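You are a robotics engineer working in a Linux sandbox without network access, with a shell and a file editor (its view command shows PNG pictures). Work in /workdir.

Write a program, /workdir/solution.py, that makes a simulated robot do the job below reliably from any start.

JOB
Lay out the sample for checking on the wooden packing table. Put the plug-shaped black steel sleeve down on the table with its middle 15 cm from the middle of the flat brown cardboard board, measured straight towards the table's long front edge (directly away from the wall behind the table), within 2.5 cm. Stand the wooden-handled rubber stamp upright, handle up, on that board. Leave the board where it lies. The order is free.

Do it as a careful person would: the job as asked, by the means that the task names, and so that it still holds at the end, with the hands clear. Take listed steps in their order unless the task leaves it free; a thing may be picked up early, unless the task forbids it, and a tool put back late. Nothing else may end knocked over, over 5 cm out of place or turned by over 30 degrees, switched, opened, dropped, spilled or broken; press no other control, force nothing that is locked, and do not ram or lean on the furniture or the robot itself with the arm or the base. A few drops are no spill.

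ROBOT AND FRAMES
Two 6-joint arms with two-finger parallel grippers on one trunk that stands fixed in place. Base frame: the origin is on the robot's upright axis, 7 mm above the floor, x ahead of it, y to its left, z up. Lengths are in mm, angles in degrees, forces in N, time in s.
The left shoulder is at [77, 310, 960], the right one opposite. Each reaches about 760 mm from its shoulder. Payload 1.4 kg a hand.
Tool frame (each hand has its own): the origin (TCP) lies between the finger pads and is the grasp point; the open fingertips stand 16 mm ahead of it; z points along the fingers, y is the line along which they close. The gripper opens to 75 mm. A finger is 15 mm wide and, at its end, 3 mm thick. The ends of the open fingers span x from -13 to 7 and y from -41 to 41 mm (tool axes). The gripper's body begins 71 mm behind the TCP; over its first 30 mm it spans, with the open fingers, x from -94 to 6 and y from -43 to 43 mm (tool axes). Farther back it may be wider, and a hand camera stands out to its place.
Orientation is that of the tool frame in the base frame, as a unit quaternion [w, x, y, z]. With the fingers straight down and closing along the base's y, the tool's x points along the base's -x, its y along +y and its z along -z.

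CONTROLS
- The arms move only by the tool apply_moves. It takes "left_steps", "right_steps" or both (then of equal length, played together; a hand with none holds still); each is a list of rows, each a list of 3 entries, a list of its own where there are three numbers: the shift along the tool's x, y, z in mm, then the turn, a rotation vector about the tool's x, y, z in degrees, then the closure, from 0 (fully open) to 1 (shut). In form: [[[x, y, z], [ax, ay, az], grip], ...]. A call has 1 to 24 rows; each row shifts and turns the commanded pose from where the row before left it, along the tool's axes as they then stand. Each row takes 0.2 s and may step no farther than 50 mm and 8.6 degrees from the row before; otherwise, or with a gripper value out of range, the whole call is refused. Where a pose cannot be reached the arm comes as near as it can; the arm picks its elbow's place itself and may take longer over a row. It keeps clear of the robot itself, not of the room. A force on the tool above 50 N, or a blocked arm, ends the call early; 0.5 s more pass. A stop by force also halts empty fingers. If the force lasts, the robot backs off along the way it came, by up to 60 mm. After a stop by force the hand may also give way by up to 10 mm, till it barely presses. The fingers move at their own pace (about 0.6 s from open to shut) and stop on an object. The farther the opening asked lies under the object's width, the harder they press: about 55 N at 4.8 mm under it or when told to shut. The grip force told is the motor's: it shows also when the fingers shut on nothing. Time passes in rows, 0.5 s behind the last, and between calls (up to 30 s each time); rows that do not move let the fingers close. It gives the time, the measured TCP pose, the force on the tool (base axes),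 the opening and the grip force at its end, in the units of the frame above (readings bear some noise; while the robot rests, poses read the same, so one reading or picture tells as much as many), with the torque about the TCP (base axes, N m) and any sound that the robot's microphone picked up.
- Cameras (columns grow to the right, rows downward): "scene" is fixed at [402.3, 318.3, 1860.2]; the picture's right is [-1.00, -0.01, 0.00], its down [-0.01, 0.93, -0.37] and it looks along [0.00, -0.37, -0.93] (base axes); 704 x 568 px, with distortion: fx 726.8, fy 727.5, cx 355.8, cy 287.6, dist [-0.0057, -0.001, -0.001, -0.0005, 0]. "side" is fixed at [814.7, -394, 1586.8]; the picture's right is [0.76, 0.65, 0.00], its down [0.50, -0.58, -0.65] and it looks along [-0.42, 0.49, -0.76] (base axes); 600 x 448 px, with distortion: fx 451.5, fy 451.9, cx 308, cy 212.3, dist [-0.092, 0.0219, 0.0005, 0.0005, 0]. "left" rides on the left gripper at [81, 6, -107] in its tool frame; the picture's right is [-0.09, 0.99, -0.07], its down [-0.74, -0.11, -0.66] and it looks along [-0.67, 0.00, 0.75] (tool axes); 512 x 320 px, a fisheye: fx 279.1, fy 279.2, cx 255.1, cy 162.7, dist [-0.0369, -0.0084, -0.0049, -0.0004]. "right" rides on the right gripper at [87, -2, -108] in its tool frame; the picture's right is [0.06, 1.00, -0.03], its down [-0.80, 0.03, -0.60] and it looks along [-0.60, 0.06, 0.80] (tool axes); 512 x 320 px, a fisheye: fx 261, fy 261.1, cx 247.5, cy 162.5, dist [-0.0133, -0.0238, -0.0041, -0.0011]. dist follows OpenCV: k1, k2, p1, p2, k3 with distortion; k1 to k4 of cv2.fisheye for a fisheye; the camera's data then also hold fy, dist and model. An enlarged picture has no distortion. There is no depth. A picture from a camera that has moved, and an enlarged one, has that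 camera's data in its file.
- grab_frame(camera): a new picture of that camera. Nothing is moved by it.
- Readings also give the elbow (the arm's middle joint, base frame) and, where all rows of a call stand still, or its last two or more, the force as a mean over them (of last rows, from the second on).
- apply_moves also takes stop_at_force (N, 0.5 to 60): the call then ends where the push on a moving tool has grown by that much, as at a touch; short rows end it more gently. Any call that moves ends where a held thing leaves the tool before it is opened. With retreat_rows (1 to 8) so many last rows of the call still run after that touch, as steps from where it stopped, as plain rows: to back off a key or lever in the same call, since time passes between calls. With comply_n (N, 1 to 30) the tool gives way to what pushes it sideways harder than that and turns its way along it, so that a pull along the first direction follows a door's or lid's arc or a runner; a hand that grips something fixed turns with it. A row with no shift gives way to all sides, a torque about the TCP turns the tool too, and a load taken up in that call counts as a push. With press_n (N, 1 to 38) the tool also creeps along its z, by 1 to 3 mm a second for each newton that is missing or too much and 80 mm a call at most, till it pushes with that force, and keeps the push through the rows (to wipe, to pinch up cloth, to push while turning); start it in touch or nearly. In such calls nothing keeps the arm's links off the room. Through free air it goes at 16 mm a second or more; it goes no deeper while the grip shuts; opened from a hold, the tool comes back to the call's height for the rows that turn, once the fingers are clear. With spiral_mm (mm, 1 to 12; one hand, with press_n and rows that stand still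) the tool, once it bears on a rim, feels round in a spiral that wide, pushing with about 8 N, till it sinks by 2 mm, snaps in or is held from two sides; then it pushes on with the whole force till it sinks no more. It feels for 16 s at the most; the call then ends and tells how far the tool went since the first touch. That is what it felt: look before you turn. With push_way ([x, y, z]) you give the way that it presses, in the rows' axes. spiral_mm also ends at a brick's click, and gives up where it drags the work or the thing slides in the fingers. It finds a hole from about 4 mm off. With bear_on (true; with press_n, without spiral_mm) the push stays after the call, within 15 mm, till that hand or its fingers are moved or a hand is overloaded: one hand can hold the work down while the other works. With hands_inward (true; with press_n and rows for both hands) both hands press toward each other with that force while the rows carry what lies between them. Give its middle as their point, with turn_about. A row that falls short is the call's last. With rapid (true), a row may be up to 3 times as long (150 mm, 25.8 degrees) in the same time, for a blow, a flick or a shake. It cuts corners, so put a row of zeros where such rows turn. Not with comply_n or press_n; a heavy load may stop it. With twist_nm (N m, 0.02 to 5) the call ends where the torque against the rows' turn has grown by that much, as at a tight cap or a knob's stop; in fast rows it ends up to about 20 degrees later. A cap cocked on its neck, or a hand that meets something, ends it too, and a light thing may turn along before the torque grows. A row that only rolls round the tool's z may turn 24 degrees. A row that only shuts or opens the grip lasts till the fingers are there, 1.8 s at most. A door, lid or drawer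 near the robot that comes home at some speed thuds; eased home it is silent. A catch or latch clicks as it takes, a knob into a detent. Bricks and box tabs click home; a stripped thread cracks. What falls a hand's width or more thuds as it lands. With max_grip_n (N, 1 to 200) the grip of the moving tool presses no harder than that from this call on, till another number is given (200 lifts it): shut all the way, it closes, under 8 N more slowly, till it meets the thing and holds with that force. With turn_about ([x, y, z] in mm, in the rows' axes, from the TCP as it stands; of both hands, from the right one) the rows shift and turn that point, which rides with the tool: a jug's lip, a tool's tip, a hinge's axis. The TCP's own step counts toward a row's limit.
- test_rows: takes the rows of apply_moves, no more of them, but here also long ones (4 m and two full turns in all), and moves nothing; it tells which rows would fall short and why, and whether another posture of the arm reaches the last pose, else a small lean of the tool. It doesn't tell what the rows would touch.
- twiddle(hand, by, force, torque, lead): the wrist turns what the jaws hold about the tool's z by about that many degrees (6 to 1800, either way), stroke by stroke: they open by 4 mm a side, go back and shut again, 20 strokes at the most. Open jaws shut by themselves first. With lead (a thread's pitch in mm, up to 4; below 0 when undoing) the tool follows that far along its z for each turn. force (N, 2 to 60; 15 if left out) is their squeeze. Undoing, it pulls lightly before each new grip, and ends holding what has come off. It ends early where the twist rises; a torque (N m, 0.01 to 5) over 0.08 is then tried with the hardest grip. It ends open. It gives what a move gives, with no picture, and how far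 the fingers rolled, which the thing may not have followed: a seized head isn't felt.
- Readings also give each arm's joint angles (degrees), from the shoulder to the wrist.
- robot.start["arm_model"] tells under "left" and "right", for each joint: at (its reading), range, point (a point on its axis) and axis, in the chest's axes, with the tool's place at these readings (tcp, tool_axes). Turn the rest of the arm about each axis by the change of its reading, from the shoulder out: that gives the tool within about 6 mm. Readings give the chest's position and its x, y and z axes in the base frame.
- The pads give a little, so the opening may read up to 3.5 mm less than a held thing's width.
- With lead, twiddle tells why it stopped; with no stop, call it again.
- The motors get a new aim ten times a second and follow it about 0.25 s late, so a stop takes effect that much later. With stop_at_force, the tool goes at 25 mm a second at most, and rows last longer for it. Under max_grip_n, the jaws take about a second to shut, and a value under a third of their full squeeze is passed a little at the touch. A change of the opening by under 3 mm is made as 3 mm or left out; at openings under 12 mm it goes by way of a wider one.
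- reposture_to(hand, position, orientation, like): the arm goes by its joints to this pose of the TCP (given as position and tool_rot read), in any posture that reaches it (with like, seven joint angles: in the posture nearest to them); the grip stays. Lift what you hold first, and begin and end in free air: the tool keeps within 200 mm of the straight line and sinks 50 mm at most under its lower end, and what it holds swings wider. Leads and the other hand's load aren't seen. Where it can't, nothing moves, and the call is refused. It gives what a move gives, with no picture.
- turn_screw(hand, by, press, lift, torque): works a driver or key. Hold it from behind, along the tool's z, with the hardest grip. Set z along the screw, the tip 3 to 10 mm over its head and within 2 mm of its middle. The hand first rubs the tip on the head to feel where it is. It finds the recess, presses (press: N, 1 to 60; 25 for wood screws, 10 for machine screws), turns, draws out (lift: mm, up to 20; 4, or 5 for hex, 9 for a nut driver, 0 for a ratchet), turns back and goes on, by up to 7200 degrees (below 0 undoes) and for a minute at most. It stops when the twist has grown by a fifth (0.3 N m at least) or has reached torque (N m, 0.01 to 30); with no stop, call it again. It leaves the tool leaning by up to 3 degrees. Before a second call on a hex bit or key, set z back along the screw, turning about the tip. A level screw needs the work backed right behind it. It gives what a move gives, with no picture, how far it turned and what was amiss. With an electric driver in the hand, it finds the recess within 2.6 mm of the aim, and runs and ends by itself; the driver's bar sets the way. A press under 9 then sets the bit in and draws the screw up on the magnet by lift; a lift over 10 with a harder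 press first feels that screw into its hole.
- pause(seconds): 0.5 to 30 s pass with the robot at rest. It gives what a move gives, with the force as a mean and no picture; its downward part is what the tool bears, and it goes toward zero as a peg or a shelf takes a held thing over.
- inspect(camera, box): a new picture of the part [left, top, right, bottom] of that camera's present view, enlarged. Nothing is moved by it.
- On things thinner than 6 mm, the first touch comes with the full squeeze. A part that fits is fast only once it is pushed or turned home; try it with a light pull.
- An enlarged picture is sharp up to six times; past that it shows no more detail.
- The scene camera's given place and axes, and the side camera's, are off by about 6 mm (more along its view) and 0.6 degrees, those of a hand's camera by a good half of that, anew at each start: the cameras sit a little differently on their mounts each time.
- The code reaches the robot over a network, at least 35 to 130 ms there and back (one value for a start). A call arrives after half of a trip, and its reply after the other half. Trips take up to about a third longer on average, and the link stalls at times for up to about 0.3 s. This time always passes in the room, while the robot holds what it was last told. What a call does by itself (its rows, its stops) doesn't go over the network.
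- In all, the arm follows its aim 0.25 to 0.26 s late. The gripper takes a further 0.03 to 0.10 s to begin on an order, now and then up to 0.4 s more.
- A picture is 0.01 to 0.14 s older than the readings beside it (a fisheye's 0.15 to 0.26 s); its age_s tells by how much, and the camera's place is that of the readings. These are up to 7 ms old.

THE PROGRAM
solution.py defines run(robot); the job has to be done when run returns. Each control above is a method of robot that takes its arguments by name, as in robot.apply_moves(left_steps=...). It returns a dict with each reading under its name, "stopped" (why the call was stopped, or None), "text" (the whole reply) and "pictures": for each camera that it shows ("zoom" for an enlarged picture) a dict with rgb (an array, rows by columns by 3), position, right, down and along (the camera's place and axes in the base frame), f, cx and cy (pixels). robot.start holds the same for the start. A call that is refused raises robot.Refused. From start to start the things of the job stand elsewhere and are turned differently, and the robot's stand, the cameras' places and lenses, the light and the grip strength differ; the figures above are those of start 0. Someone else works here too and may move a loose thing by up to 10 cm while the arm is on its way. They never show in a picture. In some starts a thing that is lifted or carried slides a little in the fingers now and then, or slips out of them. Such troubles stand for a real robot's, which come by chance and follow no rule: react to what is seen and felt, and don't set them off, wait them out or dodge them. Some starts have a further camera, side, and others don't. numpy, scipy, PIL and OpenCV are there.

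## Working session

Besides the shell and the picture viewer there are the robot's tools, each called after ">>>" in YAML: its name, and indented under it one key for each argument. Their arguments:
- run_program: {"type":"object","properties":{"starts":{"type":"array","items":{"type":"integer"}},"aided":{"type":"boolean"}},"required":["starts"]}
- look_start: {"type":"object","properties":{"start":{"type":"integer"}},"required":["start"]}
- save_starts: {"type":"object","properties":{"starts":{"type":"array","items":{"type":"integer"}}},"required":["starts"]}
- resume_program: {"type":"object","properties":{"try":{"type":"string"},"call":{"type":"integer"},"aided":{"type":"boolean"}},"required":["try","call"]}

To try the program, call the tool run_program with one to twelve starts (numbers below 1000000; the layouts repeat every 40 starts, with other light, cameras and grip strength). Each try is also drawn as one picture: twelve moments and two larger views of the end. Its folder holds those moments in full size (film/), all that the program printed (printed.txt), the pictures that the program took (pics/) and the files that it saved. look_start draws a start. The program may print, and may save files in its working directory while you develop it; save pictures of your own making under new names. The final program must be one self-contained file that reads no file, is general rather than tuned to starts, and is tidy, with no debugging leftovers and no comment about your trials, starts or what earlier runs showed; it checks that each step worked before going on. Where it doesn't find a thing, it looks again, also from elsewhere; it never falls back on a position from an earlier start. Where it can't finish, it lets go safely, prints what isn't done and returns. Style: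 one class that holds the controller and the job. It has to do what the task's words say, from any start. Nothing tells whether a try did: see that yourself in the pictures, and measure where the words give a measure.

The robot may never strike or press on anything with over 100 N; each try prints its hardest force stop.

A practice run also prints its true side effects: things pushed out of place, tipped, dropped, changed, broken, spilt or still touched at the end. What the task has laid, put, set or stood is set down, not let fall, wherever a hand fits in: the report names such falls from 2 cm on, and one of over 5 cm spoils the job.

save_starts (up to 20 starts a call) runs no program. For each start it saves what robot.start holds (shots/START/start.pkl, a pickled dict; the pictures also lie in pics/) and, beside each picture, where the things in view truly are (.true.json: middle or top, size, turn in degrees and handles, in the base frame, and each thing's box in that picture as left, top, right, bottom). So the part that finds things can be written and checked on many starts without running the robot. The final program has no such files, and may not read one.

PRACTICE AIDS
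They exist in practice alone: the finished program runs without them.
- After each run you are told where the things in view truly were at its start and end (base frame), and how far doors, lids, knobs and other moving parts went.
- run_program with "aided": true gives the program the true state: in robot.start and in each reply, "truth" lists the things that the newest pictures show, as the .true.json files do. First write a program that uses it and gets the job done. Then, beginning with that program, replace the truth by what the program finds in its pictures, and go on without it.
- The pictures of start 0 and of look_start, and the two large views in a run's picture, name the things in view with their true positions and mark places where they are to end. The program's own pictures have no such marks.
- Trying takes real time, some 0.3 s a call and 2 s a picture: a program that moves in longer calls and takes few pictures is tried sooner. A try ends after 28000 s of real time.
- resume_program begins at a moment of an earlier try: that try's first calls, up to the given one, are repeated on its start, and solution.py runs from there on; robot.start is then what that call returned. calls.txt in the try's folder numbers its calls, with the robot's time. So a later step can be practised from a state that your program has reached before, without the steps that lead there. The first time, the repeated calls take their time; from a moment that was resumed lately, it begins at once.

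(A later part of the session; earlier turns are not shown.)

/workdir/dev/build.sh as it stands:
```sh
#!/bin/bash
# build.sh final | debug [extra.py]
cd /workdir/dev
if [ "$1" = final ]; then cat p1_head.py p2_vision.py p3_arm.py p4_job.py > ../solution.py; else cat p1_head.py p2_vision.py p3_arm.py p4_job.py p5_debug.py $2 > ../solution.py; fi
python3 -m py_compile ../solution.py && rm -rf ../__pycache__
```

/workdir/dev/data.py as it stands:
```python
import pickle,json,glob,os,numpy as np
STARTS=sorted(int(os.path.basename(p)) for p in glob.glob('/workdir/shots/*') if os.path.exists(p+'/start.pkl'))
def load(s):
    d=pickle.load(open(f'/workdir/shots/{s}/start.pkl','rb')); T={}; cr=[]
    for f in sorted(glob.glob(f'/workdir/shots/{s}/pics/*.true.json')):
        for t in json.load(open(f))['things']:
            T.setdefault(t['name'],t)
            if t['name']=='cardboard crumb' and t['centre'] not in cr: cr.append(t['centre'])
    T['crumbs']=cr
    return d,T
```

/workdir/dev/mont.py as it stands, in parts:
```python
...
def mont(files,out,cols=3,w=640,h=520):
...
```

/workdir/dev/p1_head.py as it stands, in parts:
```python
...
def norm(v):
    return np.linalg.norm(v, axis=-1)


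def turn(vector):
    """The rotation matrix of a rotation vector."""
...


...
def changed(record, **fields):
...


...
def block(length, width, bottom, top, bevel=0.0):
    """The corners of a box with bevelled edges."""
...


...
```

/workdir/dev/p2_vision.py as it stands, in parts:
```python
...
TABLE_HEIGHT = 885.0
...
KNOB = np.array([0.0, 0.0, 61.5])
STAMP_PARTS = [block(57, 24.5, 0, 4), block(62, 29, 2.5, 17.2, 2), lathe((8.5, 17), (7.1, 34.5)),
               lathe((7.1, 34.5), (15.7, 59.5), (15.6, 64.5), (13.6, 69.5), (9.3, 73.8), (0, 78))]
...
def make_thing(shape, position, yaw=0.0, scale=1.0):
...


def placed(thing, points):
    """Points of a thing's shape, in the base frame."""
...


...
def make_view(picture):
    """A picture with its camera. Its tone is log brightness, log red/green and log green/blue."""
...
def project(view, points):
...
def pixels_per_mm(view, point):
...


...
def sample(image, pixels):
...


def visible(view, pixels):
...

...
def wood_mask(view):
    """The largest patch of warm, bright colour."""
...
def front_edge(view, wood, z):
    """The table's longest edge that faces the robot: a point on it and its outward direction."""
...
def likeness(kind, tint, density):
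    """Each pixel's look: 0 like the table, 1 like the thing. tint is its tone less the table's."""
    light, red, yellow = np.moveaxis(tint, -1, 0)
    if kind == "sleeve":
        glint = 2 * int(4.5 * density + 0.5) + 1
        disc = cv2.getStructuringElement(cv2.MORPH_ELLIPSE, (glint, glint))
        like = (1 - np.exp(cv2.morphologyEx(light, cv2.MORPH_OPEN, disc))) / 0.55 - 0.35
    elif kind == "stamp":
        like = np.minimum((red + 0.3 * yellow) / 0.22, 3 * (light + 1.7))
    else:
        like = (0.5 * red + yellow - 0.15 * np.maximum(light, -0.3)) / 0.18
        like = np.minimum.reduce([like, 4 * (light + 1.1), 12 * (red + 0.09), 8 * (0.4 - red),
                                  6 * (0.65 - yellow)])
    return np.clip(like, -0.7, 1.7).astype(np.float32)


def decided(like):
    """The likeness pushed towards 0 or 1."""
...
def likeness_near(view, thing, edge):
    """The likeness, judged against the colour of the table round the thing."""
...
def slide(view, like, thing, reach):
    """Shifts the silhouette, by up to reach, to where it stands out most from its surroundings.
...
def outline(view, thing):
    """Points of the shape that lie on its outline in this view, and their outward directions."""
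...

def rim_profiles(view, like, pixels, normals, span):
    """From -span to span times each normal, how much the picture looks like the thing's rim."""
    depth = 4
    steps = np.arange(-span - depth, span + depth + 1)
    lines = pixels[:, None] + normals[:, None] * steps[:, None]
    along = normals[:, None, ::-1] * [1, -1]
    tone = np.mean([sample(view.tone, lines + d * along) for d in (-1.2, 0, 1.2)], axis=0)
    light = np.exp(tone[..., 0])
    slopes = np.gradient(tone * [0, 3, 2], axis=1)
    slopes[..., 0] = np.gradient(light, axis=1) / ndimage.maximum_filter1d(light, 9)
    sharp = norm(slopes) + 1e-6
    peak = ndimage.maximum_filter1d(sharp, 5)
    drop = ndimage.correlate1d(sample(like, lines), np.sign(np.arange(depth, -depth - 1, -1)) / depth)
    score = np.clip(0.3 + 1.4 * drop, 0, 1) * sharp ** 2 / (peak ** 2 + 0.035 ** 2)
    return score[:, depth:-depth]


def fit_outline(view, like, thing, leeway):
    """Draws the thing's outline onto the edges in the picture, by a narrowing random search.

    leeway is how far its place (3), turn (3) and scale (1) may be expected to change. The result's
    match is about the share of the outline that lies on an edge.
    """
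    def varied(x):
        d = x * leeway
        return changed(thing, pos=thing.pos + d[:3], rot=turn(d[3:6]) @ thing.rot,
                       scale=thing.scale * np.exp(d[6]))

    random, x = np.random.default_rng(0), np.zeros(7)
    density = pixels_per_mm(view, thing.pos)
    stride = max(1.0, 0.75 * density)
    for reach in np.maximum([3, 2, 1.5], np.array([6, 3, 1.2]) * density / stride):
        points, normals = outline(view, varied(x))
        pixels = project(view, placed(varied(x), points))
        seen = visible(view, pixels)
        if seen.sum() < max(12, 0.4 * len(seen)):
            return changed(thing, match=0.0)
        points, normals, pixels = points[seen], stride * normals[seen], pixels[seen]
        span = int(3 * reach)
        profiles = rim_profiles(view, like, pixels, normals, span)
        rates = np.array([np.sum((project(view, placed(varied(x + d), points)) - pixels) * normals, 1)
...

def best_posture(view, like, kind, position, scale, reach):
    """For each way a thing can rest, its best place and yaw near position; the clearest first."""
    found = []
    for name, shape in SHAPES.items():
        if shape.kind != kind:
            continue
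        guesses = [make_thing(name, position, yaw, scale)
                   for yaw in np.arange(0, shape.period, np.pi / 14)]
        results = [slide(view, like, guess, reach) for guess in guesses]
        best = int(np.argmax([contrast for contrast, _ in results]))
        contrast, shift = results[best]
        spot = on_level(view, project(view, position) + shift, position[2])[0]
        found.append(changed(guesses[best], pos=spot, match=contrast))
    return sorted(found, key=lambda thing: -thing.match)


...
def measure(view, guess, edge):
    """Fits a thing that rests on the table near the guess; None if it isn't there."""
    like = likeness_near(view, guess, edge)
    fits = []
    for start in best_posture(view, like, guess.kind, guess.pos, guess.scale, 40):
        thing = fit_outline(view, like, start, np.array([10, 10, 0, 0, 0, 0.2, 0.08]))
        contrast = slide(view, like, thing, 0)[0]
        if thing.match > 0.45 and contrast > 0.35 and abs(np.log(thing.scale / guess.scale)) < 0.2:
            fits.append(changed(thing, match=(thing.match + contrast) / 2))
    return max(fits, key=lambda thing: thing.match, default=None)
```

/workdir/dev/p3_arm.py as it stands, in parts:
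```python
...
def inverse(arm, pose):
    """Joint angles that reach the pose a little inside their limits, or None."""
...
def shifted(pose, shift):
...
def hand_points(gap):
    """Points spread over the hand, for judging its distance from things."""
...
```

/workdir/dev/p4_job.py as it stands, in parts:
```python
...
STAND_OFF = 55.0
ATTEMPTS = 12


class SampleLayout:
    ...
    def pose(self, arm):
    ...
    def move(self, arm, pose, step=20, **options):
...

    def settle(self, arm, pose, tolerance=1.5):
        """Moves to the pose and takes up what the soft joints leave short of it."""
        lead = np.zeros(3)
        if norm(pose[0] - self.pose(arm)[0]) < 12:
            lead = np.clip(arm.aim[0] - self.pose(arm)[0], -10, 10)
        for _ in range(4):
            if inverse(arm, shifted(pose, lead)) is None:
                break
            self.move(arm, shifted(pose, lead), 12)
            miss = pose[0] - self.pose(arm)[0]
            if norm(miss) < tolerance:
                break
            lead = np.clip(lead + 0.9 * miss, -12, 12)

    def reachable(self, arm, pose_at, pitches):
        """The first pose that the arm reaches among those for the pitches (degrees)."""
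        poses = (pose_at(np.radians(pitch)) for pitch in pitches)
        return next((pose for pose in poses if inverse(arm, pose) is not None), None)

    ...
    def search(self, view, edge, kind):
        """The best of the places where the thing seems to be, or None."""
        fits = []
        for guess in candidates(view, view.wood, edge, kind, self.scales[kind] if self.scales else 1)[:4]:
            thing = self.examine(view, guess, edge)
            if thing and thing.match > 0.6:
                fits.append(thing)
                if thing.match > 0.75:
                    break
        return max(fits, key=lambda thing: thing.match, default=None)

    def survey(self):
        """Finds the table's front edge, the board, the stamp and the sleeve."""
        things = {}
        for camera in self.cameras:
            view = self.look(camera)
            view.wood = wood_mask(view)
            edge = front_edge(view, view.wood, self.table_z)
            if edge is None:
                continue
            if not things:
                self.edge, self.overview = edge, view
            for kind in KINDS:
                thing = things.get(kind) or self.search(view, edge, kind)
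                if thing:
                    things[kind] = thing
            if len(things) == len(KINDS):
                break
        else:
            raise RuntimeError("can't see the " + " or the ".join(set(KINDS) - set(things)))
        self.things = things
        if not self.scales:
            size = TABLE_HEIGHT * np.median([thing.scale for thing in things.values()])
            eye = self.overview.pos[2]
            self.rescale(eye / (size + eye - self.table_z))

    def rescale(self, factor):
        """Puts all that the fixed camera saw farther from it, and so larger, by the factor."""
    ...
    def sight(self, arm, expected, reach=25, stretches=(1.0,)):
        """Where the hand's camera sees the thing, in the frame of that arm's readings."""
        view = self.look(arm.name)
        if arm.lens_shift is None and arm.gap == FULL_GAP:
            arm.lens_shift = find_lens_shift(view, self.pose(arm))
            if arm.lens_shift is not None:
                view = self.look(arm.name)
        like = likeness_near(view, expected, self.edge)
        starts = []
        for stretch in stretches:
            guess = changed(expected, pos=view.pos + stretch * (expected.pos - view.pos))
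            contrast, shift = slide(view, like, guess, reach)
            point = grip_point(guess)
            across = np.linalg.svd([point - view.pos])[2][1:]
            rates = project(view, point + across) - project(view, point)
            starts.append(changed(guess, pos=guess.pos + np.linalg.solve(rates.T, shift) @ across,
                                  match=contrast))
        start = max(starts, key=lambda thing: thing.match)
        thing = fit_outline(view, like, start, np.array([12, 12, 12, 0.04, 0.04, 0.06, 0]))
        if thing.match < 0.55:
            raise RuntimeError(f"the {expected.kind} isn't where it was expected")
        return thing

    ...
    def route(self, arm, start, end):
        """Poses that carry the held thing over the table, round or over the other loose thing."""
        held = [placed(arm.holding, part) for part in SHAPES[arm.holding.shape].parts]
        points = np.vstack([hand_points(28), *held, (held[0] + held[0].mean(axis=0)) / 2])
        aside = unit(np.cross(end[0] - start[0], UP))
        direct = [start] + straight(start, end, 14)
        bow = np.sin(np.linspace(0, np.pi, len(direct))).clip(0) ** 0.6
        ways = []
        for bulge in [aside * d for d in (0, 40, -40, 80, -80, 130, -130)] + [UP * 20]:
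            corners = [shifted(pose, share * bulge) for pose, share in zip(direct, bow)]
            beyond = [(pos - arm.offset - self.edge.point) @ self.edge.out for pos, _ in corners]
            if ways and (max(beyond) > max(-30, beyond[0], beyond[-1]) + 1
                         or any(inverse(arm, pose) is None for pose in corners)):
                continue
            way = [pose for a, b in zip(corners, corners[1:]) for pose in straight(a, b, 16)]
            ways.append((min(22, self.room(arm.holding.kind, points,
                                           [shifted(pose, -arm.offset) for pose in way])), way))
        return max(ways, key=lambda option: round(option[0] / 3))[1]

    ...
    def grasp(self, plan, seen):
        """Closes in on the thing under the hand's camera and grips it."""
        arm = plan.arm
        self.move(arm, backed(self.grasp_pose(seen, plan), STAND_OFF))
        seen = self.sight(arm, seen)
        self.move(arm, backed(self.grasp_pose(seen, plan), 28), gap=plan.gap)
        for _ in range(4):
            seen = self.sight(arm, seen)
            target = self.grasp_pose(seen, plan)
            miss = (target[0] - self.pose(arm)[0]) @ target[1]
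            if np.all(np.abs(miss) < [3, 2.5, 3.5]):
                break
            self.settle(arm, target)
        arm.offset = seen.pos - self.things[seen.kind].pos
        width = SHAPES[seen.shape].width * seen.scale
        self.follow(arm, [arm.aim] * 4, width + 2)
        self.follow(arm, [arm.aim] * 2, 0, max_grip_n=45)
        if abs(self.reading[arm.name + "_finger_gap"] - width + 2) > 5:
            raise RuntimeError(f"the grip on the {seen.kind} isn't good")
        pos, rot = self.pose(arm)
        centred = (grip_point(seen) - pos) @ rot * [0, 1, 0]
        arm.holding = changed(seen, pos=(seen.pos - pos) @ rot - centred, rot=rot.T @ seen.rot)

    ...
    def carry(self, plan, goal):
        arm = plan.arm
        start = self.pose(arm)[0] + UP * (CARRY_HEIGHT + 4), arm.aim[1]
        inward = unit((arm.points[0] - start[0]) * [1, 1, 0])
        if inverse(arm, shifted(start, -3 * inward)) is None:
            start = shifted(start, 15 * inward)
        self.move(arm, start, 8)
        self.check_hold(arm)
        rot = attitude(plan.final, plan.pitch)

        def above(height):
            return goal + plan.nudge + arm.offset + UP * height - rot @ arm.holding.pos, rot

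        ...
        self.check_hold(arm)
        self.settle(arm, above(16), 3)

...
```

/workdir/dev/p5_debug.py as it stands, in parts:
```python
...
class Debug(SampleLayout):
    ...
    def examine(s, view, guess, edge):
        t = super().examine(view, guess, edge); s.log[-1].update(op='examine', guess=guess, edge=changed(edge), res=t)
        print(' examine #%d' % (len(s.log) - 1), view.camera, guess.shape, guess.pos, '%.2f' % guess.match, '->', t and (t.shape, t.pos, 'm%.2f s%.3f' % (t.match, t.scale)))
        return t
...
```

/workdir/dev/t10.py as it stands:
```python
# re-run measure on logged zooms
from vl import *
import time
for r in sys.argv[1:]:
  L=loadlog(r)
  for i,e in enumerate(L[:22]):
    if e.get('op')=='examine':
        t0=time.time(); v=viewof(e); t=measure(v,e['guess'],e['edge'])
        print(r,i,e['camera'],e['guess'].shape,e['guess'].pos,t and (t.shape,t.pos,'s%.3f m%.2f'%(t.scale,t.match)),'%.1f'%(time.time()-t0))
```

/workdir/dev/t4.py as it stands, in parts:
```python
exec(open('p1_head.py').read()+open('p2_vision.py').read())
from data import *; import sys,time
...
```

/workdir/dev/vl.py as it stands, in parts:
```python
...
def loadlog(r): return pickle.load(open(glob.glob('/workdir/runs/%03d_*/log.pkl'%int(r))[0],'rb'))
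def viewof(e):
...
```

```bash
cd /workdir/dev; cat > t11.py <<'EOF'
from vl import *
from data import *
ims=[]
def show(v,rgb,g,edge,tag):
    like=likeness_near(v,g,edge); st=best_posture(v,like,g.kind,g.pos,g.scale,40)[0]
    t=fit_outline(v,like,st,np.array([10,10,0,0,0,.2,.08])); print(tag,'start',round(st.match,2),'fit',round(t.match,2),'contrast',round(slide(v,like,t,0)[0],2),'scale',round(t.scale,3))
    h=int((110 if g.kind=='board' else 60)*pixels_per_mm(v,g.pos)); c=project(v,g.pos)[0].astype(int); k=200/h
    M=np.array([[k,0,200-k*c[0]],[0,k,200-k*c[1]]])
    im=cv2.warpAffine(np.asarray(rgb)[...,::-1].copy(),M,(400,400),flags=cv2.INTER_CUBIC)
    for th,col in((st,(0,0,255)),(t,(0,255,0))):
        for p in project(v,placed(th,outline(v,th)[0])): cv2.circle(im,tuple((M@np.r_[p,1]).round().astype(int).tolist()),1,col,-1)
    ims.append(im); ims.append(cv2.cvtColor(cv2.warpAffine(np.clip(like*100+70,0,255).astype(np.uint8),M,(400,400)),cv2.COLOR_GRAY2BGR))
L=loadlog(5)
for i in (1,4): show(viewof(L[i]),L[i]['pic']['rgb'],L[i]['guess'],L[i]['edge'],i)
for s in (6,26,44,52,9,5):
    d,T=load(s); v=make_view(d['pictures']['scene']); z=T['packing table top']['top'][2]; e=front_edge(v,wood_mask(v),z); t=T['steel sleeve']
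    show(v,d['pictures']['scene']['rgb'],make_thing('sleeve',t['centre'][:2]+[z],0,t['size'][0]/80),e,s)
mont(ims,'/tmp/o.png',4,400,400)
EOF
python3 t11.py
```

```text
1 start 0.64 fit 0.32 contrast 0.69 scale 0.975
4 start 0.63 fit 0.61 contrast 0.62 scale 0.933
6 start 0.74 fit 0.87 contrast 0.71 scale 0.785
26 start 0.82 fit 0.66 contrast 0.83 scale 0.973
44 start 0.8 fit 0.8 contrast 0.66 scale 0.819
52 start 0.75 fit 0.68 contrast 0.72 scale 0.96
9 start 0.7 fit 0.94 contrast 0.79 scale 0.883
5 start 0.82 fit 0.75 contrast 0.78 scale 0.863
```

View /tmp/o.png

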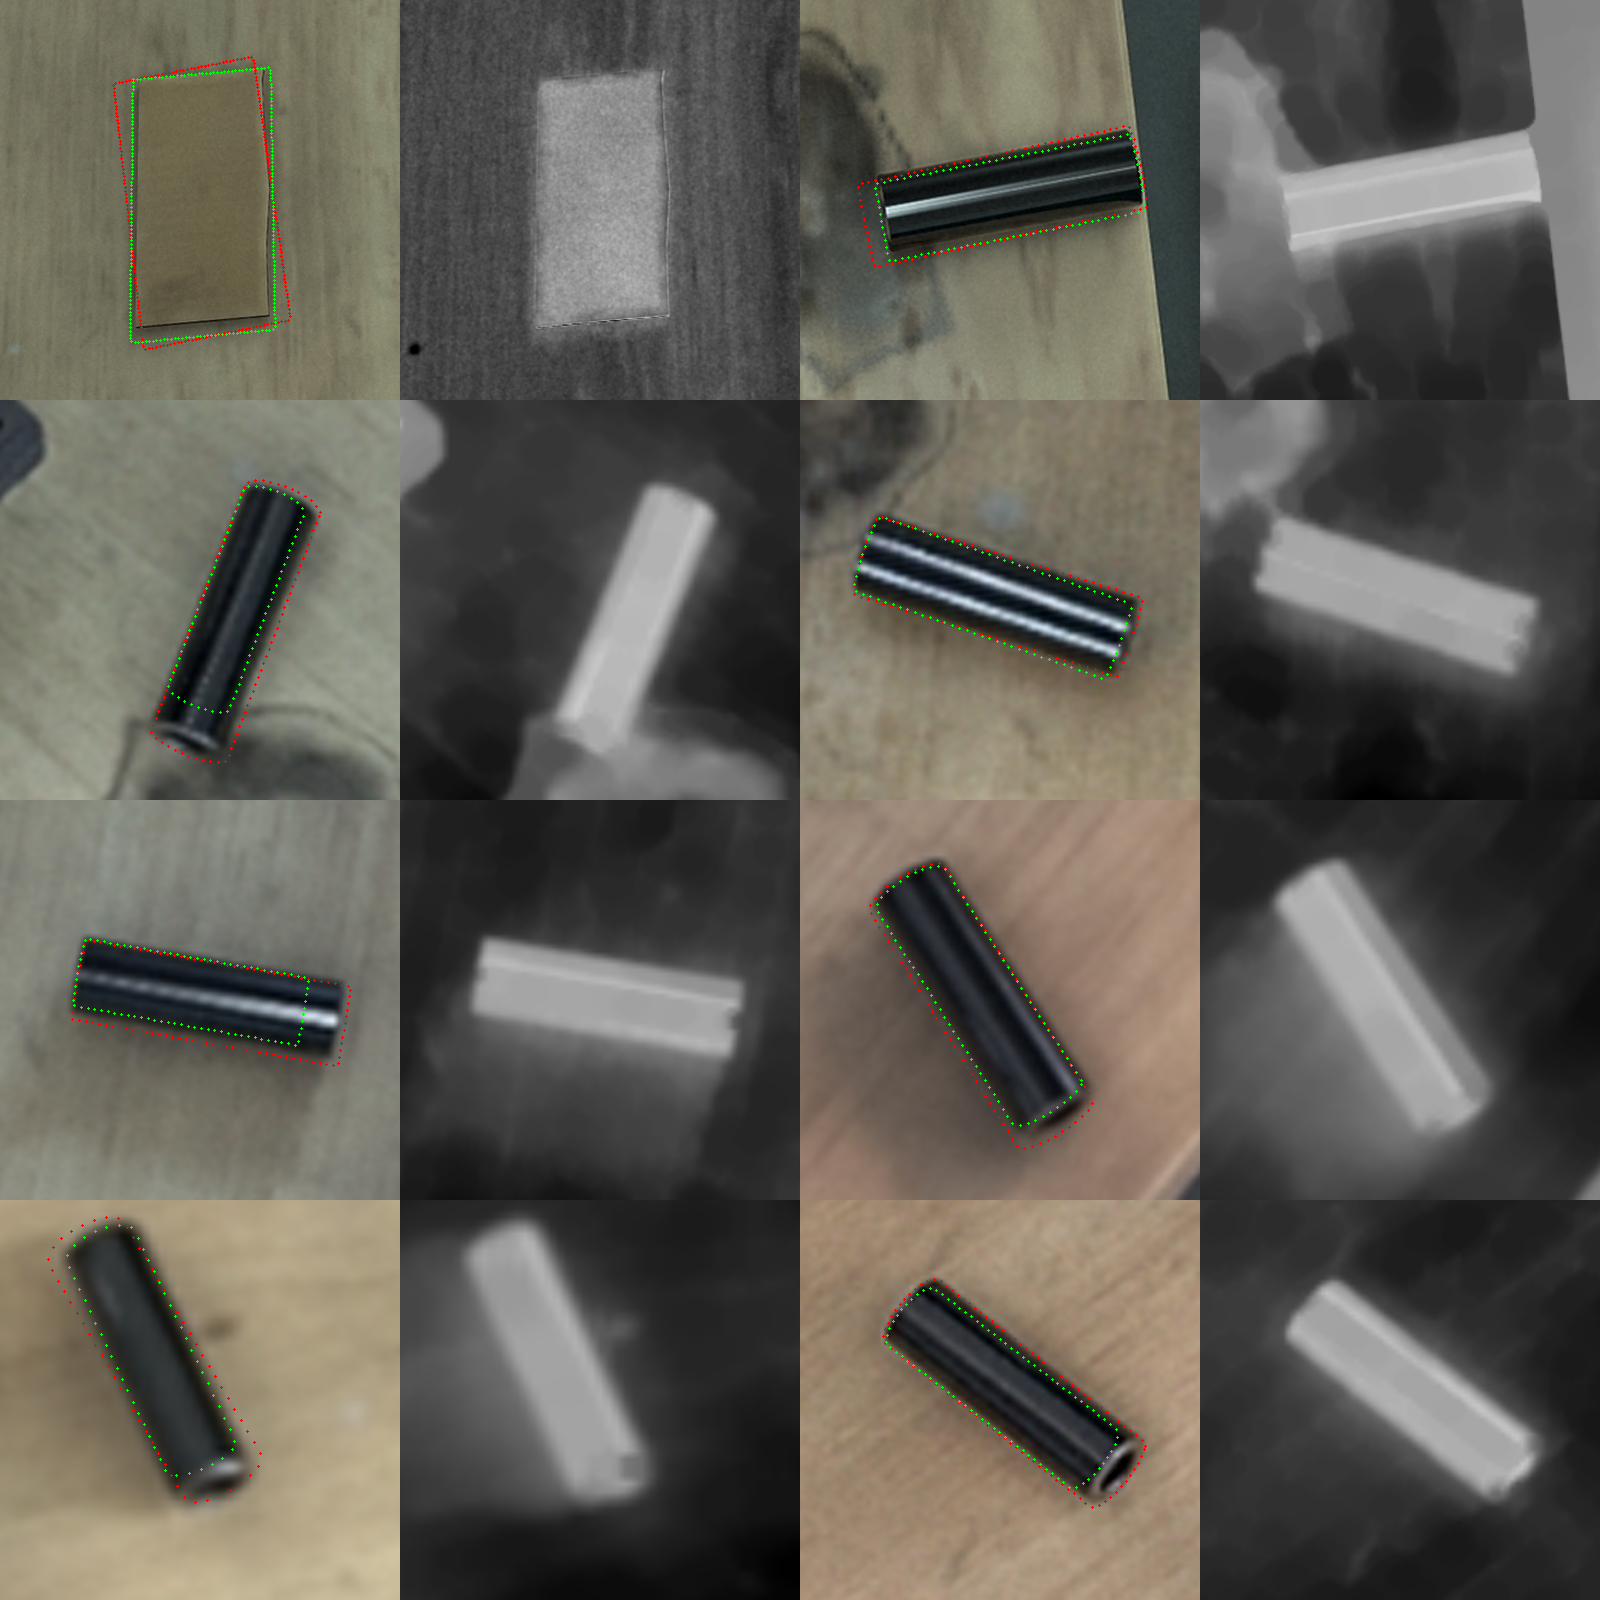

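```bash
cd /workdir/dev; python3 - <<'EOF'
s=open('p2_vision.py').read()
a=s.index('def rim_profiles'); b=s.index('def best_posture')
new='''def rim_profiles(view, like, pixels, normals, span):
    """Two signs of the thing's rim, from -span to span times each normal.

    One is a sharp edge there. The other is that the thing's colour ends there.
    """
    depth = 4
    steps = np.arange(-span - depth, span + depth + 1)
    along = normals[:, None, ::-1] * [1, -1]
    lines = [pixels[:, None] + normals[:, None] * steps[:, None] + d * along for d in (-1.2, 0, 1.2)]
    tone, like = (np.mean([sample(image, line) for line in lines], axis=0)
                  for image in (view.tone, like))
    light = np.exp(tone[..., 0] - np.percentile(tone[..., 0], 85, axis=1, keepdims=True))
    slopes = np.gradient(tone * [0, 3, 2], axis=1) * light[..., None]
    sharp = np.hypot(norm(slopes), np.gradient(light, axis=1))
    sharp = sharp ** 2 / (ndimage.maximum_filter1d(sharp, 5) ** 2 + 0.03 ** 2)
    drop = ndimage.correlate1d(like, np.sign(np.arange(depth, -depth - 1, -1)) / depth)
    votes = 2 * decided(like) - 1
    covered = np.cumsum(votes, axis=1) - votes / 2
    return (np.clip(0.3 + 1.6 * drop, 0, 1) * sharp)[:, depth:-depth], covered[:, depth:-depth]


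def fit_outline(view, like, thing, leeway):
    """Draws the thing's outline onto its rim in the picture, by a narrowing random search.

    leeway is how far its place (3), turn (3) and scale (1) may be expected to change. The result's
    match is about the share of the outline that lies on an edge.
    """
    def varied(x):
        d = x * leeway
        return changed(thing, pos=thing.pos + d[:3], rot=turn(d[3:6]) @ thing.rot,
                       scale=thing.scale * np.exp(d[6]))

    random, x = np.random.default_rng(0), np.zeros(7)
    density = pixels_per_mm(view, thing.pos)
    stride = max(1.0, 0.75 * density)
    for reach in np.maximum([3, 2, 1.5], np.array([6, 3, 1.5]) * density / stride):
        points, normals = outline(view, varied(x))
        pixels = project(view, placed(varied(x), points))
        seen = visible(view, pixels)
        if seen.sum() < max(12, 0.4 * len(seen)):
            return changed(thing, match=0.0)
        points, normals, pixels, span = points[seen], normals[seen], pixels[seen], int(3 * reach)
        edges, covered = rim_profiles(view, like, pixels, stride * normals, span)
        moved = [project(view, placed(varied(x + d), points)) - pixels for d in np.eye(7) / 100]
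        rates = np.sum(moved * normals, axis=2) * 100 / stride
        step = np.zeros(7)
        spread = np.linalg.inv(np.eye(7) + 3 * rates @ rates.T / len(points) / reach ** 2)
        for blur in np.geomspace(reach / 2.5, 0.3, 12):
            steps = step + random.normal(size=(500, 7)) @ np.linalg.cholesky(spread).T
            at = np.dstack(np.broadcast_arrays(span + steps @ rates, np.arange(len(points))))
            merit = sample(ndimage.gaussian_filter1d(edges, blur) + 0.1 * covered, at).mean(axis=1)
            best = np.argsort(0.006 * norm(x + steps) ** 2 - merit)[:60]
            spread = (steps[best] - step).T @ (steps[best] - step) / len(best)
            step = steps[best].mean(axis=0)
        x = x + step
    return changed(varied(x), match=float(sample(edges, at[best[0]]).mean()))


'''
s=s[:a]+new+s[b:]
open('p2_vision.py','w').write(s)
EOF
python3 t11.py; python3 t10.py 5;  python3 t4.py scene | awk '{print}' | sed 's/ c0[^ ]* / /g' | cut -c1-200
```

```text
1 start 0.64 fit 0.41 contrast 0.67 scale 0.89
4 start 0.63 fit 0.61 contrast 0.58 scale 1.036
6 start 0.74 fit 0.92 contrast 0.8 scale 0.929
26 start 0.82 fit 0.95 contrast 0.84 scale 0.995
44 start 0.8 fit 0.97 contrast 0.81 scale 0.934
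52 start 0.75 fit 0.94 contrast 0.73 scale 1.028
9 start 0.7 fit 0.97 contrast 0.78 scale 0.982
5 start 0.82 fit 0.96 contrast 0.87 scale 0.944
5 1 scene board [675.8  -32.39 885.  ] None 0.1
5 2 scene board [ 759.72 -487.53  885.  ] None 0.1
5 3 scene stamp [ 416.37 -142.55  885.  ] ('stamp', array([ 416.29, -144.24,  885.  ]), 's0.924 m0.84') 0.4
5 4 scene sleeve [378.61 160.19 885.  ] ('sleeve', array([370.86, 159.16, 885.  ]), 's1.036 m0.59') 0.1
5 5 scene sleeve [ 802.1 -545.4  885. ] None 0.1
5 6 scene sleeve [ 808.95 -470.66  885.  ] None 0.1
5 7 scene sleeve [ 923.37 -386.36  885.  ] ('sleeve', array([ 923.81, -386.09,  885.  ]), 's1.029 m0.43') 0.1
5 9 side board [707.17 -75.77 885.  ] ('board', array([705.54, -77.73, 885.  ]), 's0.893 m0.75') 0.1
5 17 scene board [689.44 -51.25 836.98] None 0.1
5 18 scene board [ 774.6  -533.7   836.98] None 0.1
5 19 scene stamp [ 418.67 -168.65  836.98] ('stamp', array([ 417.93, -169.89,  836.98]), 's0.967 m0.83') 0.3
5 20 scene sleeve [376.05 151.01 836.98] ('sleeve', array([369.82, 151.32, 836.98]), 's1.081 m0.59') 0.1
  0 e -1.0 | board  -8   1 y -1 s0.964 m0.59 | stamp -10   4 y -2 s1.000 m0.79/0.62 | sleeve  -7   2 y  0 s0.983 m0.78/0.78  1.1s
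  1 e  0.4 | board  -1  11 y  1 s0.981 m0.70 | stamp  -1   9 y -1 s0.992 m0.72 | sleeve  -1  10 y  0 s0.989 m0.90  0.8s
  2 e  0.2 | board   9   6 y  1 s1.002 m0.79 | stamp   7   5 y  0 s1.009 m0.86 | sleeve   9   7 y  0 s0.983 m0.91  1.1s
  3 e  0.8 | board   1  -7 y  1 s0.992 m0.81 | stamp   2  -8 y -0 s1.001 m0.89 | sleeve   1  -7 y  0 s0.962 m0.92  1.3s
  4 e  0.1 | board  -6  -0 y  0 s0.973 m0.71 | stamp  -6   5 y -2 s0.986 m0.84/0.55 | sleeve  -4   2 y  0 s0.975 m0.91  1.4s
  5 e  0.6 | board  -3  -3 y  1 s0.980 m0.71 | stamp  -2  -6 y  1 s0.960 m0.79/0.62 | sleeve  -3  -4 y -0 s0.974 m0.91/0.55  1.3s
  6 e  0.7 | board   0 -10 y  1 s0.978 m0.76 | stamp   3 -10 y  0 s0.982 m0.81 | sleeve   1 -13 y  1 s0.954 m0.86/0.86  0.9s
  7 e  0.3 | board   9 -15 y  1 s0.996 m0.75 | stamp   5 -14 y  1 s0.996 m0.83 | sleeve   6 -14 y -0 s0.987 m0.82  0.8s
  8 e -0.3 | board  14  -1 y  0 s0.988 m0.81 | stamp  13  -2 y -1 s1.003 m0.88 | sleeve  15  -2 y -1 s0.979 m0.88/0.50  1.3s
  9 e  0.1 | board  16   2 y  1 s0.983 m0.71 | stamp  14  -0 y -1 s0.991 m0.83/0.49 | sleeve  14  -1 y  0 s0.954 m0.88  1.2s
 10 e-32.2 | board   1  -0 y  1 s0.993 m0.75/0.56 | stamp  -0   0 y  2 s1.001 m0.78/0.59 | sleeve  -1   0 y -0 s0.984 m0.83/0.52  1.2s
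 11 e  0.7 | board  11  -1 y  1 s0.992 m0.78 | stamp  11  -1 y -0 s0.993 m0.90 | sleeve   9  -1 y  1 s0.960 m0.89/0.50  1.3s
 12 e -0.5 | board -13  -4 y  0 s0.960 m0.73 | stamp -13  -3 y -2 s0.979 m0.81 | sleeve -11  -4 y -0 s0.983 m0.76/0.76  1.1s
 13 e -0.4 | board  12  -4 y  0 s0.992 m0.80 | stamp  10  -3 y  0 s1.001 m0.88 | sleeve  11   0 y -0 s0.973 m0.92  0.9s
 14 e  0.2 | board   6  -1 y  1 s0.980 m0.72 | stamp   5  -1 y  1 s1.001 m0.80/0.61 | sleeve   4  -4 y  0 s0.995 m0.72/0.59  1.1s
 15 e  0.0 | board  -5   7 y  0 s0.974 m0.74 | stamp  -3   5 y  0 s0.986 m0.83/0.62 | sleeve  -4   5 y  0 s0.967 m0.92/0.57  1.4s
 16 e  0.4 | board  -2 -11 y  1 s0.996 m0.69 | stamp  -2 -13 y -0 s1.015 m0.84/0.59 | sleeve  -1 -11 y -0 s0.961 m0.90/0.50  1.1s
 17 e  0.1 | board   4 -10 y  0 s0.987 m0.80 | stamp   4 -10 y  1 s0.995 m0.85 | sleeve   3 -10 y  0 s0.953 m0.92/0.48  1.0s
 18 e  0.1 | board  -5 -19 y  1 s0.958 m0.80 | stamp  -1 -18 y  1 s0.998 m0.76 | sleeve  -3 -24 y  0 s0.966 m0.82/0.48  1.0s
 19 e  0.1 | board  -7  -2 y  1 s0.976 m0.69 | stamp  -2  -1 y  0 s0.888 m0.56 | sleeve  -9  -6 y  0 s0.983 m0.93/0.56  1.0s
 20 e  0.2 | board   4  -2 y  1 s0.992 m0.81 | stamp   3  -4 y -1 s1.021 m0.85 | sleeve   2  -3 y  0 s1.000 m0.92/0.56  1.1s
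 21 e -0.2 | board   4  -8 y  0 s0.986 m0.79 | stamp   4  -7 y -1 s0.989 m0.73 | sleeve   5  -9 y  0 s0.987 m0.85  0.9s
 23 e -0.1 | board  -2  16 y  0 s0.974 m0.77 | stamp  -4  14 y -3 s1.027 m0.75/0.69 | sleeve -116   7 y 28 s0.879 m0.53/0.52  1.1s
 24 e -0.5 | board  -1  -9 y -0 s0.979 m0.72 | stamp  -1  -8 y  0 s1.001 m0.85 | sleeve  -2  -9 y -0 s0.958 m0.84/0.46  0.8s
 25 e -0.6 | board  -3  -8 y -1 s0.968 m0.79 | stamp  -2  -6 y  2 s0.997 m0.80 | sleeve  -1 -11 y -0 s0.985 m0.77/0.56  1.2s
 26 e -0.1 | board  -1  -1 y  1 s0.973 m0.73 | stamp  -1  -4 y  1 s1.005 m0.88 | sleeve  -2  -3 y -0 s0.976 m0.90  1.1s
 27 e -0.1 | board  13   3 y -0 s0.992 m0.82 | stamp  11   7 y -1 s1.024 m0.85/0.60 | sleeve  12   6 y  1 s0.974 m0.90/0.53  1.2s
 40 e -0.9 | board  13  -4 y  0 s0.989 m0.70 | stamp  10  -1 y -1 s0.995 m0.76 | sleeve  13  -1 y -1 s0.992 m0.84  0.9s
 41 e -0.2 | board  12 -17 y  0 s0.992 m0.77 | stamp  10 -16 y -1 s1.022 m0.80/0.62 | sleeve  13 -17 y  1 s0.953 m0.86  1.3s
 42 e -0.2 | board   2 -17 y  1 s0.993 m0.79 | stamp  -0 -16 y -0 s1.008 m0.90 | sleeve   2 -17 y -0 s0.965 m0.90  1.0s
 43 e  1.0 | board -27  -2 y  2 s0.978 m0.60 | stamp -26  -6 y -1 s0.978 m0.74 | sleeve -28  -4 y  0 s0.971 m0.85/0.59  0.8s
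 44 e  0.0 | board  -4  -1 y -0 s0.972 m0.69 | stamp  -3   3 y -1 s0.981 m0.81 | sleeve  -1   1 y  0 s0.971 m0.87/0.49  1.4s
 45 e  0.2 | board   3  13 y  0 s0.992 m0.77 | stamp  -4  12 y  1 s1.014 m0.87/0.61 | sleeve  -1  14 y -0 s0.996 m0.90/0.53  1.3s
 46 e  0.0 | board  -8   5 y  0 s0.985 m0.77/0.44 | stamp  -9   5 y -1 s1.002 m0.86 | sleeve  -7   5 y  0 s0.970 m0.88/0.56  1.1s
 47 e  0.4 | board  13   1 y  1 s0.995 m0.72 | stamp  12   1 y -0 s0.999 m0.92/0.60 | sleeve  13  -0 y -0 s0.987 m0.84/0.51  1.2s
 48 e  0.6 | board  -0   2 y  1 s0.982 m0.71 | stamp  -1   0 y  0 s1.007 m0.78 | sleeve  -2   0 y -0 s0.975 m0.87/0.57  1.0s
 49 e  0.2 | board -12   9 y  0 s0.967 m0.72 | stamp -13   8 y  1 s0.994 m0.81 | sleeve -13   8 y  0 s0.979 m0.92/0.92  0.8s
 50 e  0.3 | board   2 -23 y  1 s1.005 m0.77 | stamp   1 -26 y  1 s0.998 m0.81/0.59 | sleeve   0 -24 y  1 s0.973 m0.91/0.51  1.0s
 52 e -0.1 | board   1   9 y  1 s0.965 m0.64 | stamp   1   3 y -0 s0.994 m0.79/0.54 | sleeve  -0   4 y -0 s0.981 m0.84/0.58  1.3s
```

```bash
cd /workdir/dev; python3 - <<'EOF'
s=open('p2_vision.py').read()
s=s.replace('''    votes = 2 * decided(like) - 1
''','''    inner, outer = np.percentile(like[:, :span + depth], 60), like[:, -5:].mean(axis=1, keepdims=True)
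    votes = np.tanh((4 * like - 2 * (inner + outer)) / np.maximum(inner - outer, 0.3))
    votes *= np.clip((inner - outer) / 0.7, 0, 1)
''')
s=s.replace("block(57, 24.5, 0, 4), block(62, 29, 2.5, 17.2, 2), lathe","block(62, 29, 2.5, 17.2, 2), lathe")
s=s.replace("like = np.minimum((red + 0.3 * yellow) / 0.22, 3 * (light + 1.7))","like = np.minimum.reduce([(red + 0.3 * yellow) / 0.22, 3 * (light + 1.7), 6 * (yellow + 0.25)])")
s=s.replace("if thing.match > 0.45 and contrast > 0.35","if thing.match > 0.3 and contrast > 0.35")
open('p2_vision.py','w').write(s)
EOF
cat > t12.py <<'EOF'
# summary of t4 output
import sys,re,numpy as np
R={k:[] for k in range(3)}
for l in sys.stdin:
    p=l.split('|')
    for k,q in enumerate(p[1:]):
        m=re.search(r'([a-z ]+?) +(-?\d+) +(-?\d+) y *(-?\d+) s([\d.]+) c\S+ m(\S+)',q)
        if not m or m[1].strip() not in('board','stamp','sleeve') or np.hypot(int(m[2]),int(m[3]))>35 or float(m[6].split('/')[0])<0.66: print(p[0],q[:90])
        if m: R[k].append([float(m[5])]+[float(x) for x in (m[6]+'/0').split('/')[:2]])
for k in R:
    a=np.array(R[k]); print(k,'scale',np.percentile(a[:,0],[3,50,97]).round(3),'match',np.percentile(a[:,1],[3,50]).round(2),'2nd',np.sort(a[:,2])[-6:])
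EOF
python3 t10.py 5;  python3 t4.py scene | python3 t12.py;  python3 t4.py side | python3 t12.py
```

```text
5 1 scene board [675.8  -32.39 885.  ] ('board', array([673.93, -35.23, 885.  ]), 's0.916 m0.57') 0.1
5 2 scene board [ 759.72 -487.53  885.  ] None 0.1
5 3 scene stamp [ 416.37 -142.55  885.  ] ('stamp', array([ 416.3 , -144.23,  885.  ]), 's0.925 m0.85') 0.3
5 4 scene sleeve [378.61 160.19 885.  ] ('sleeve', array([376.12, 158.49, 885.  ]), 's0.914 m0.76') 0.1
5 5 scene sleeve [ 802.1 -545.4  885. ] ('sleeve', array([ 806.59, -548.19,  885.  ]), 's0.840 m0.43') 0.1
5 6 scene sleeve [ 808.95 -470.66  885.  ] ('sleeve', array([ 811.65, -468.11,  885.  ]), 's0.919 m0.38') 0.1
5 7 scene sleeve [ 923.37 -386.36  885.  ] ('sleeve', array([ 925.16, -384.48,  885.  ]), 's0.961 m0.46') 0.1
5 9 side board [707.17 -75.77 885.  ] ('board', array([705.6 , -77.97, 885.  ]), 's0.897 m0.77') 0.1
5 17 scene board [689.44 -51.25 836.98] ('board', array([690.35, -52.59, 836.98]), 's0.964 m0.55') 0.1
5 18 scene board [ 774.6  -533.7   836.98] None 0.1
5 19 scene stamp [ 418.67 -168.65  836.98] ('stamp', array([ 417.93, -169.93,  836.98]), 's0.966 m0.83') 0.3
5 20 scene sleeve [376.05 151.01 836.98] ('sleeve', array([374.77, 150.64, 836.98]), 's0.953 m0.78') 0.1
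  0 e -1.0   board  -8   2 y -3 s1.007 c0.58 m0.57 
 19 e  0.1   stamp  -2  -1 y -1 s0.889 c0.42 m0.54 
 23 e -0.1   sleeve  -5  15 y  1 s0.956 c0.53/0.47 m0.51/0.46  0.7s

 43 e  1.0   board -27  -2 y  2 s0.983 c0.54 m0.60 
 52 e -0.1   board   1   9 y  1 s0.970 c0.60/0.35 m0.63 
0 scale [0.961 0.985 1.006] match [0.6  0.75] 2nd [0.   0.   0.   0.42 0.46 0.55]
1 scale [0.951 0.995 1.021] match [0.75 0.85] 2nd [0.   0.   0.37 0.48 0.53 0.58]
2 scale [0.956 0.976 0.998] match [0.73 0.88] 2nd [0.61 0.63 0.77 0.78 0.86 0.92]
  0 e -0.1   sleeve  40  -7 y  3 s1.085 c0.54/0.37 m0.51  0.8s

  7 e  0.6   sleeve 275 -706 y-71 s1.032 c0.51/0.48 m0.57/0.53  0.8s

 21 e -0.2   sleeve  -3 -11 y  0 s1.220 c0.60/0.45 m0.52  0.7s

 23 e -0.3   stamp on its side -383 -513 y-13 s0.778 c0.35/0.30 m0.44 
 25 e -0.2   sleeve 390 -539 y 42 s1.059 c0.45/0.40 m0.54  0.7s

 40 e  0.3   sleeve 625 -831 y-79 s1.208 c0.55/0.51 m0.70/0.61  0.9s

 43 e  0.4   stamp on its side 338 -377 y-49 s0.960 c0.46/0.33 m0.58/0.39 
 43 e  0.4   sleeve  -1   4 y  2 s0.963 c0.64/0.60 m0.65/0.62  1.1s

 46 e  0.3   stamp NONE [0.48]
 47 e  0.4   sleeve  15   5 y  2 s1.173 c0.59/0.42 m0.58/0.48  0.7s

 50 e -0.1   stamp -35 -40 y 52 s0.959 c0.33 m0.43 
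 50 e -0.1   sleeve 235 -605 y 61 s0.973 c0.36 m0.59  0.5s

 52 e -0.4   stamp  -0   2 y  3 s0.955 c0.51/0.49 m0.51/0.47 
 52 e -0.4   sleeve  -2   5 y -0 s0.973 c0.60/0.52 m0.65/0.46  0.8s

0 scale [0.95  0.99  1.011] match [0.68 0.78] 2nd [0.35 0.36 0.39 0.4  0.44 0.77]
1 scale [0.932 0.997 1.018] match [0.45 0.83] 2nd [0.48 0.49 0.49 0.51 0.55 0.83]
2 scale [0.879 0.981 1.203] match [0.52 0.78] 2nd [0.61 0.62 0.64 0.67 0.68 0.78]
```

```bash
cd /workdir/dev; python3 - <<'EOF'
s=open('p4_job.py').read()
a=s.index('    def settle'); b=s.index('    def reachable')
s=s[:a]+'''    def correct(self, arm, pose):
        """Moves the aim by what the soft joints have left the tool short of the pose."""
        lead = np.clip(arm.aim[0] - self.pose(arm)[0], -10, 10)
        self.move(arm, pose if inverse(arm, shifted(pose, lead)) is None else shifted(pose, lead), 10)

'''+s[b:]
s=s.replace("self.settle(arm, target)","self.correct(arm, target)").replace("self.settle(arm, above(16), 3)","self.correct(arm, above(16))")
s=s.replace("if thing and thing.match > 0.6:","if thing and thing.match > LEAST_MATCH[kind]:")
s=s.replace("ATTEMPTS = 12\n",'ATTEMPTS = 8\nLEAST_MATCH = {"board": 0.48, "stamp": 0.55, "sleeve": 0.62}\n')
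s=s.replace('''            size = TABLE_HEIGHT * np.median([thing.scale for thing in things.values()])
            eye = self.overview.pos[2]
            self.rescale(eye / (size + eye - self.table_z))''','''            scale = np.median([thing.scale for thing in things.values()])
            for thing in things.values():
                thing.scale = (thing.scale + 2 * scale) / 3
            eye = self.overview.pos[2]
            self.rescale(eye / (TABLE_HEIGHT * scale + eye - self.table_z))
        for kind, thing in self.things.items():
            thing.scale = self.scales[kind]''')
s=s.replace("np.array([12, 12, 12, 0.04, 0.04, 0.06, 0])","np.array([12, 12, 12, 0.07, 0.07, 0.1, 0])")
s=s.replace("if thing.match < 0.55:\n            raise","if thing.match < 0.5:\n            raise")
s=s.replace("[3, 2.5, 3.5]","[3, 2.5, 4]").replace("hand_points(28)","hand_points(30)")
open('p4_job.py','w').write(s)
s=open('p5_debug.py').read()
s=s.replace("        print(' examine","        if t and t.match>.45 or guess.match>.55: print(' examine")
open('p5_debug.py','w').write(s)
EOF
./build.sh debug
```

```text
(no output)
```

>>> run_program:
  starts: [0]
  aided: true

```text
start 0: the program ran to its end; ended at 239 s after 197 calls; force stops 0; side effects: none; picture: runs/006_start0/film.png
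truly, at the start (base frame, mm): steel sleeve middle [382.0, 149.0, 856.0], turned -168.0 degrees; packing table top top [693.0, 64.0, 845.0], turned -83.0 degrees; rubber stamp middle [427.0, -167.0, 882.0], turned 67.0 degrees; cardboard offcut middle [695.0, -50.0, 847.0], turned 97.0 degrees; cardboard crumb middle [490.0, -339.0, 846.0], turned -142.0 degrees; cardboard crumb middle [570.0, -182.0, 847.0], turned 101.0 degrees; cardboard crumb middle [537.0, -323.0, 847.0], turned -96.0 degrees; cardboard crumb middle [572.0, -260.0, 846.0], turned -136.0 degrees; cardboard crumb middle [593.0, -219.0, 846.0], turned -136.0 degrees; cardboard crumb middle [597.0, -297.0, 846.0], turned 108.0 degrees; shop scale tare button middle [631.0, 287.0, 907.0], slid to -0.0 (shut 0.0, open 2.0); shop scale middle [684.0, 428.0, 1048.0], turned -44.0 degrees
truly, at the end (base frame, mm): steel sleeve middle [578.0, -67.0, 856.0], turned -152.0 degrees; packing table top top [693.0, 64.0, 845.0], turned -83.0 degrees; rubber stamp middle [699.0, -45.0, 887.0], turned 79.0 degrees; cardboard offcut middle [697.0, -46.0, 847.0], turned 97.0 degrees; cardboard crumb middle [490.0, -339.0, 846.0], turned -142.0 degrees; cardboard crumb middle [537.0, -323.0, 847.0], turned -96.0 degrees; cardboard crumb middle [572.0, -260.0, 846.0], turned -136.0 degrees; cardboard crumb middle [570.0, -182.0, 847.0], turned 101.0 degrees; shop scale tare button middle [631.0, 287.0, 907.0], slid to -0.0 (shut 0.0, open 2.0); cardboard crumb middle [597.0, -297.0, 846.0], turned 108.0 degrees; cardboard crumb middle [593.0, -219.0, 846.0], turned -136.0 degrees
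truly, parts that move: shop scale tare button slides from 0 (shut) to 2 (open) mm: -0 at the start, -0 to -0 on the way, -0 at the end
                                                                                                                                                                                                                                                                                                                                                                                                                                                                                                                                                                                                                                                                                                                                                                                                                                                                                                                                                                                                                                                                                                                                                                                                                                                                                                                                                                                                                                                                                                                                                                                                                                                                                                                                                                                                                                                                                                                                                                                                                                                                                                                                                                                                                                                                                                                                                        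                                                                                                                                                                                                                                          .
```

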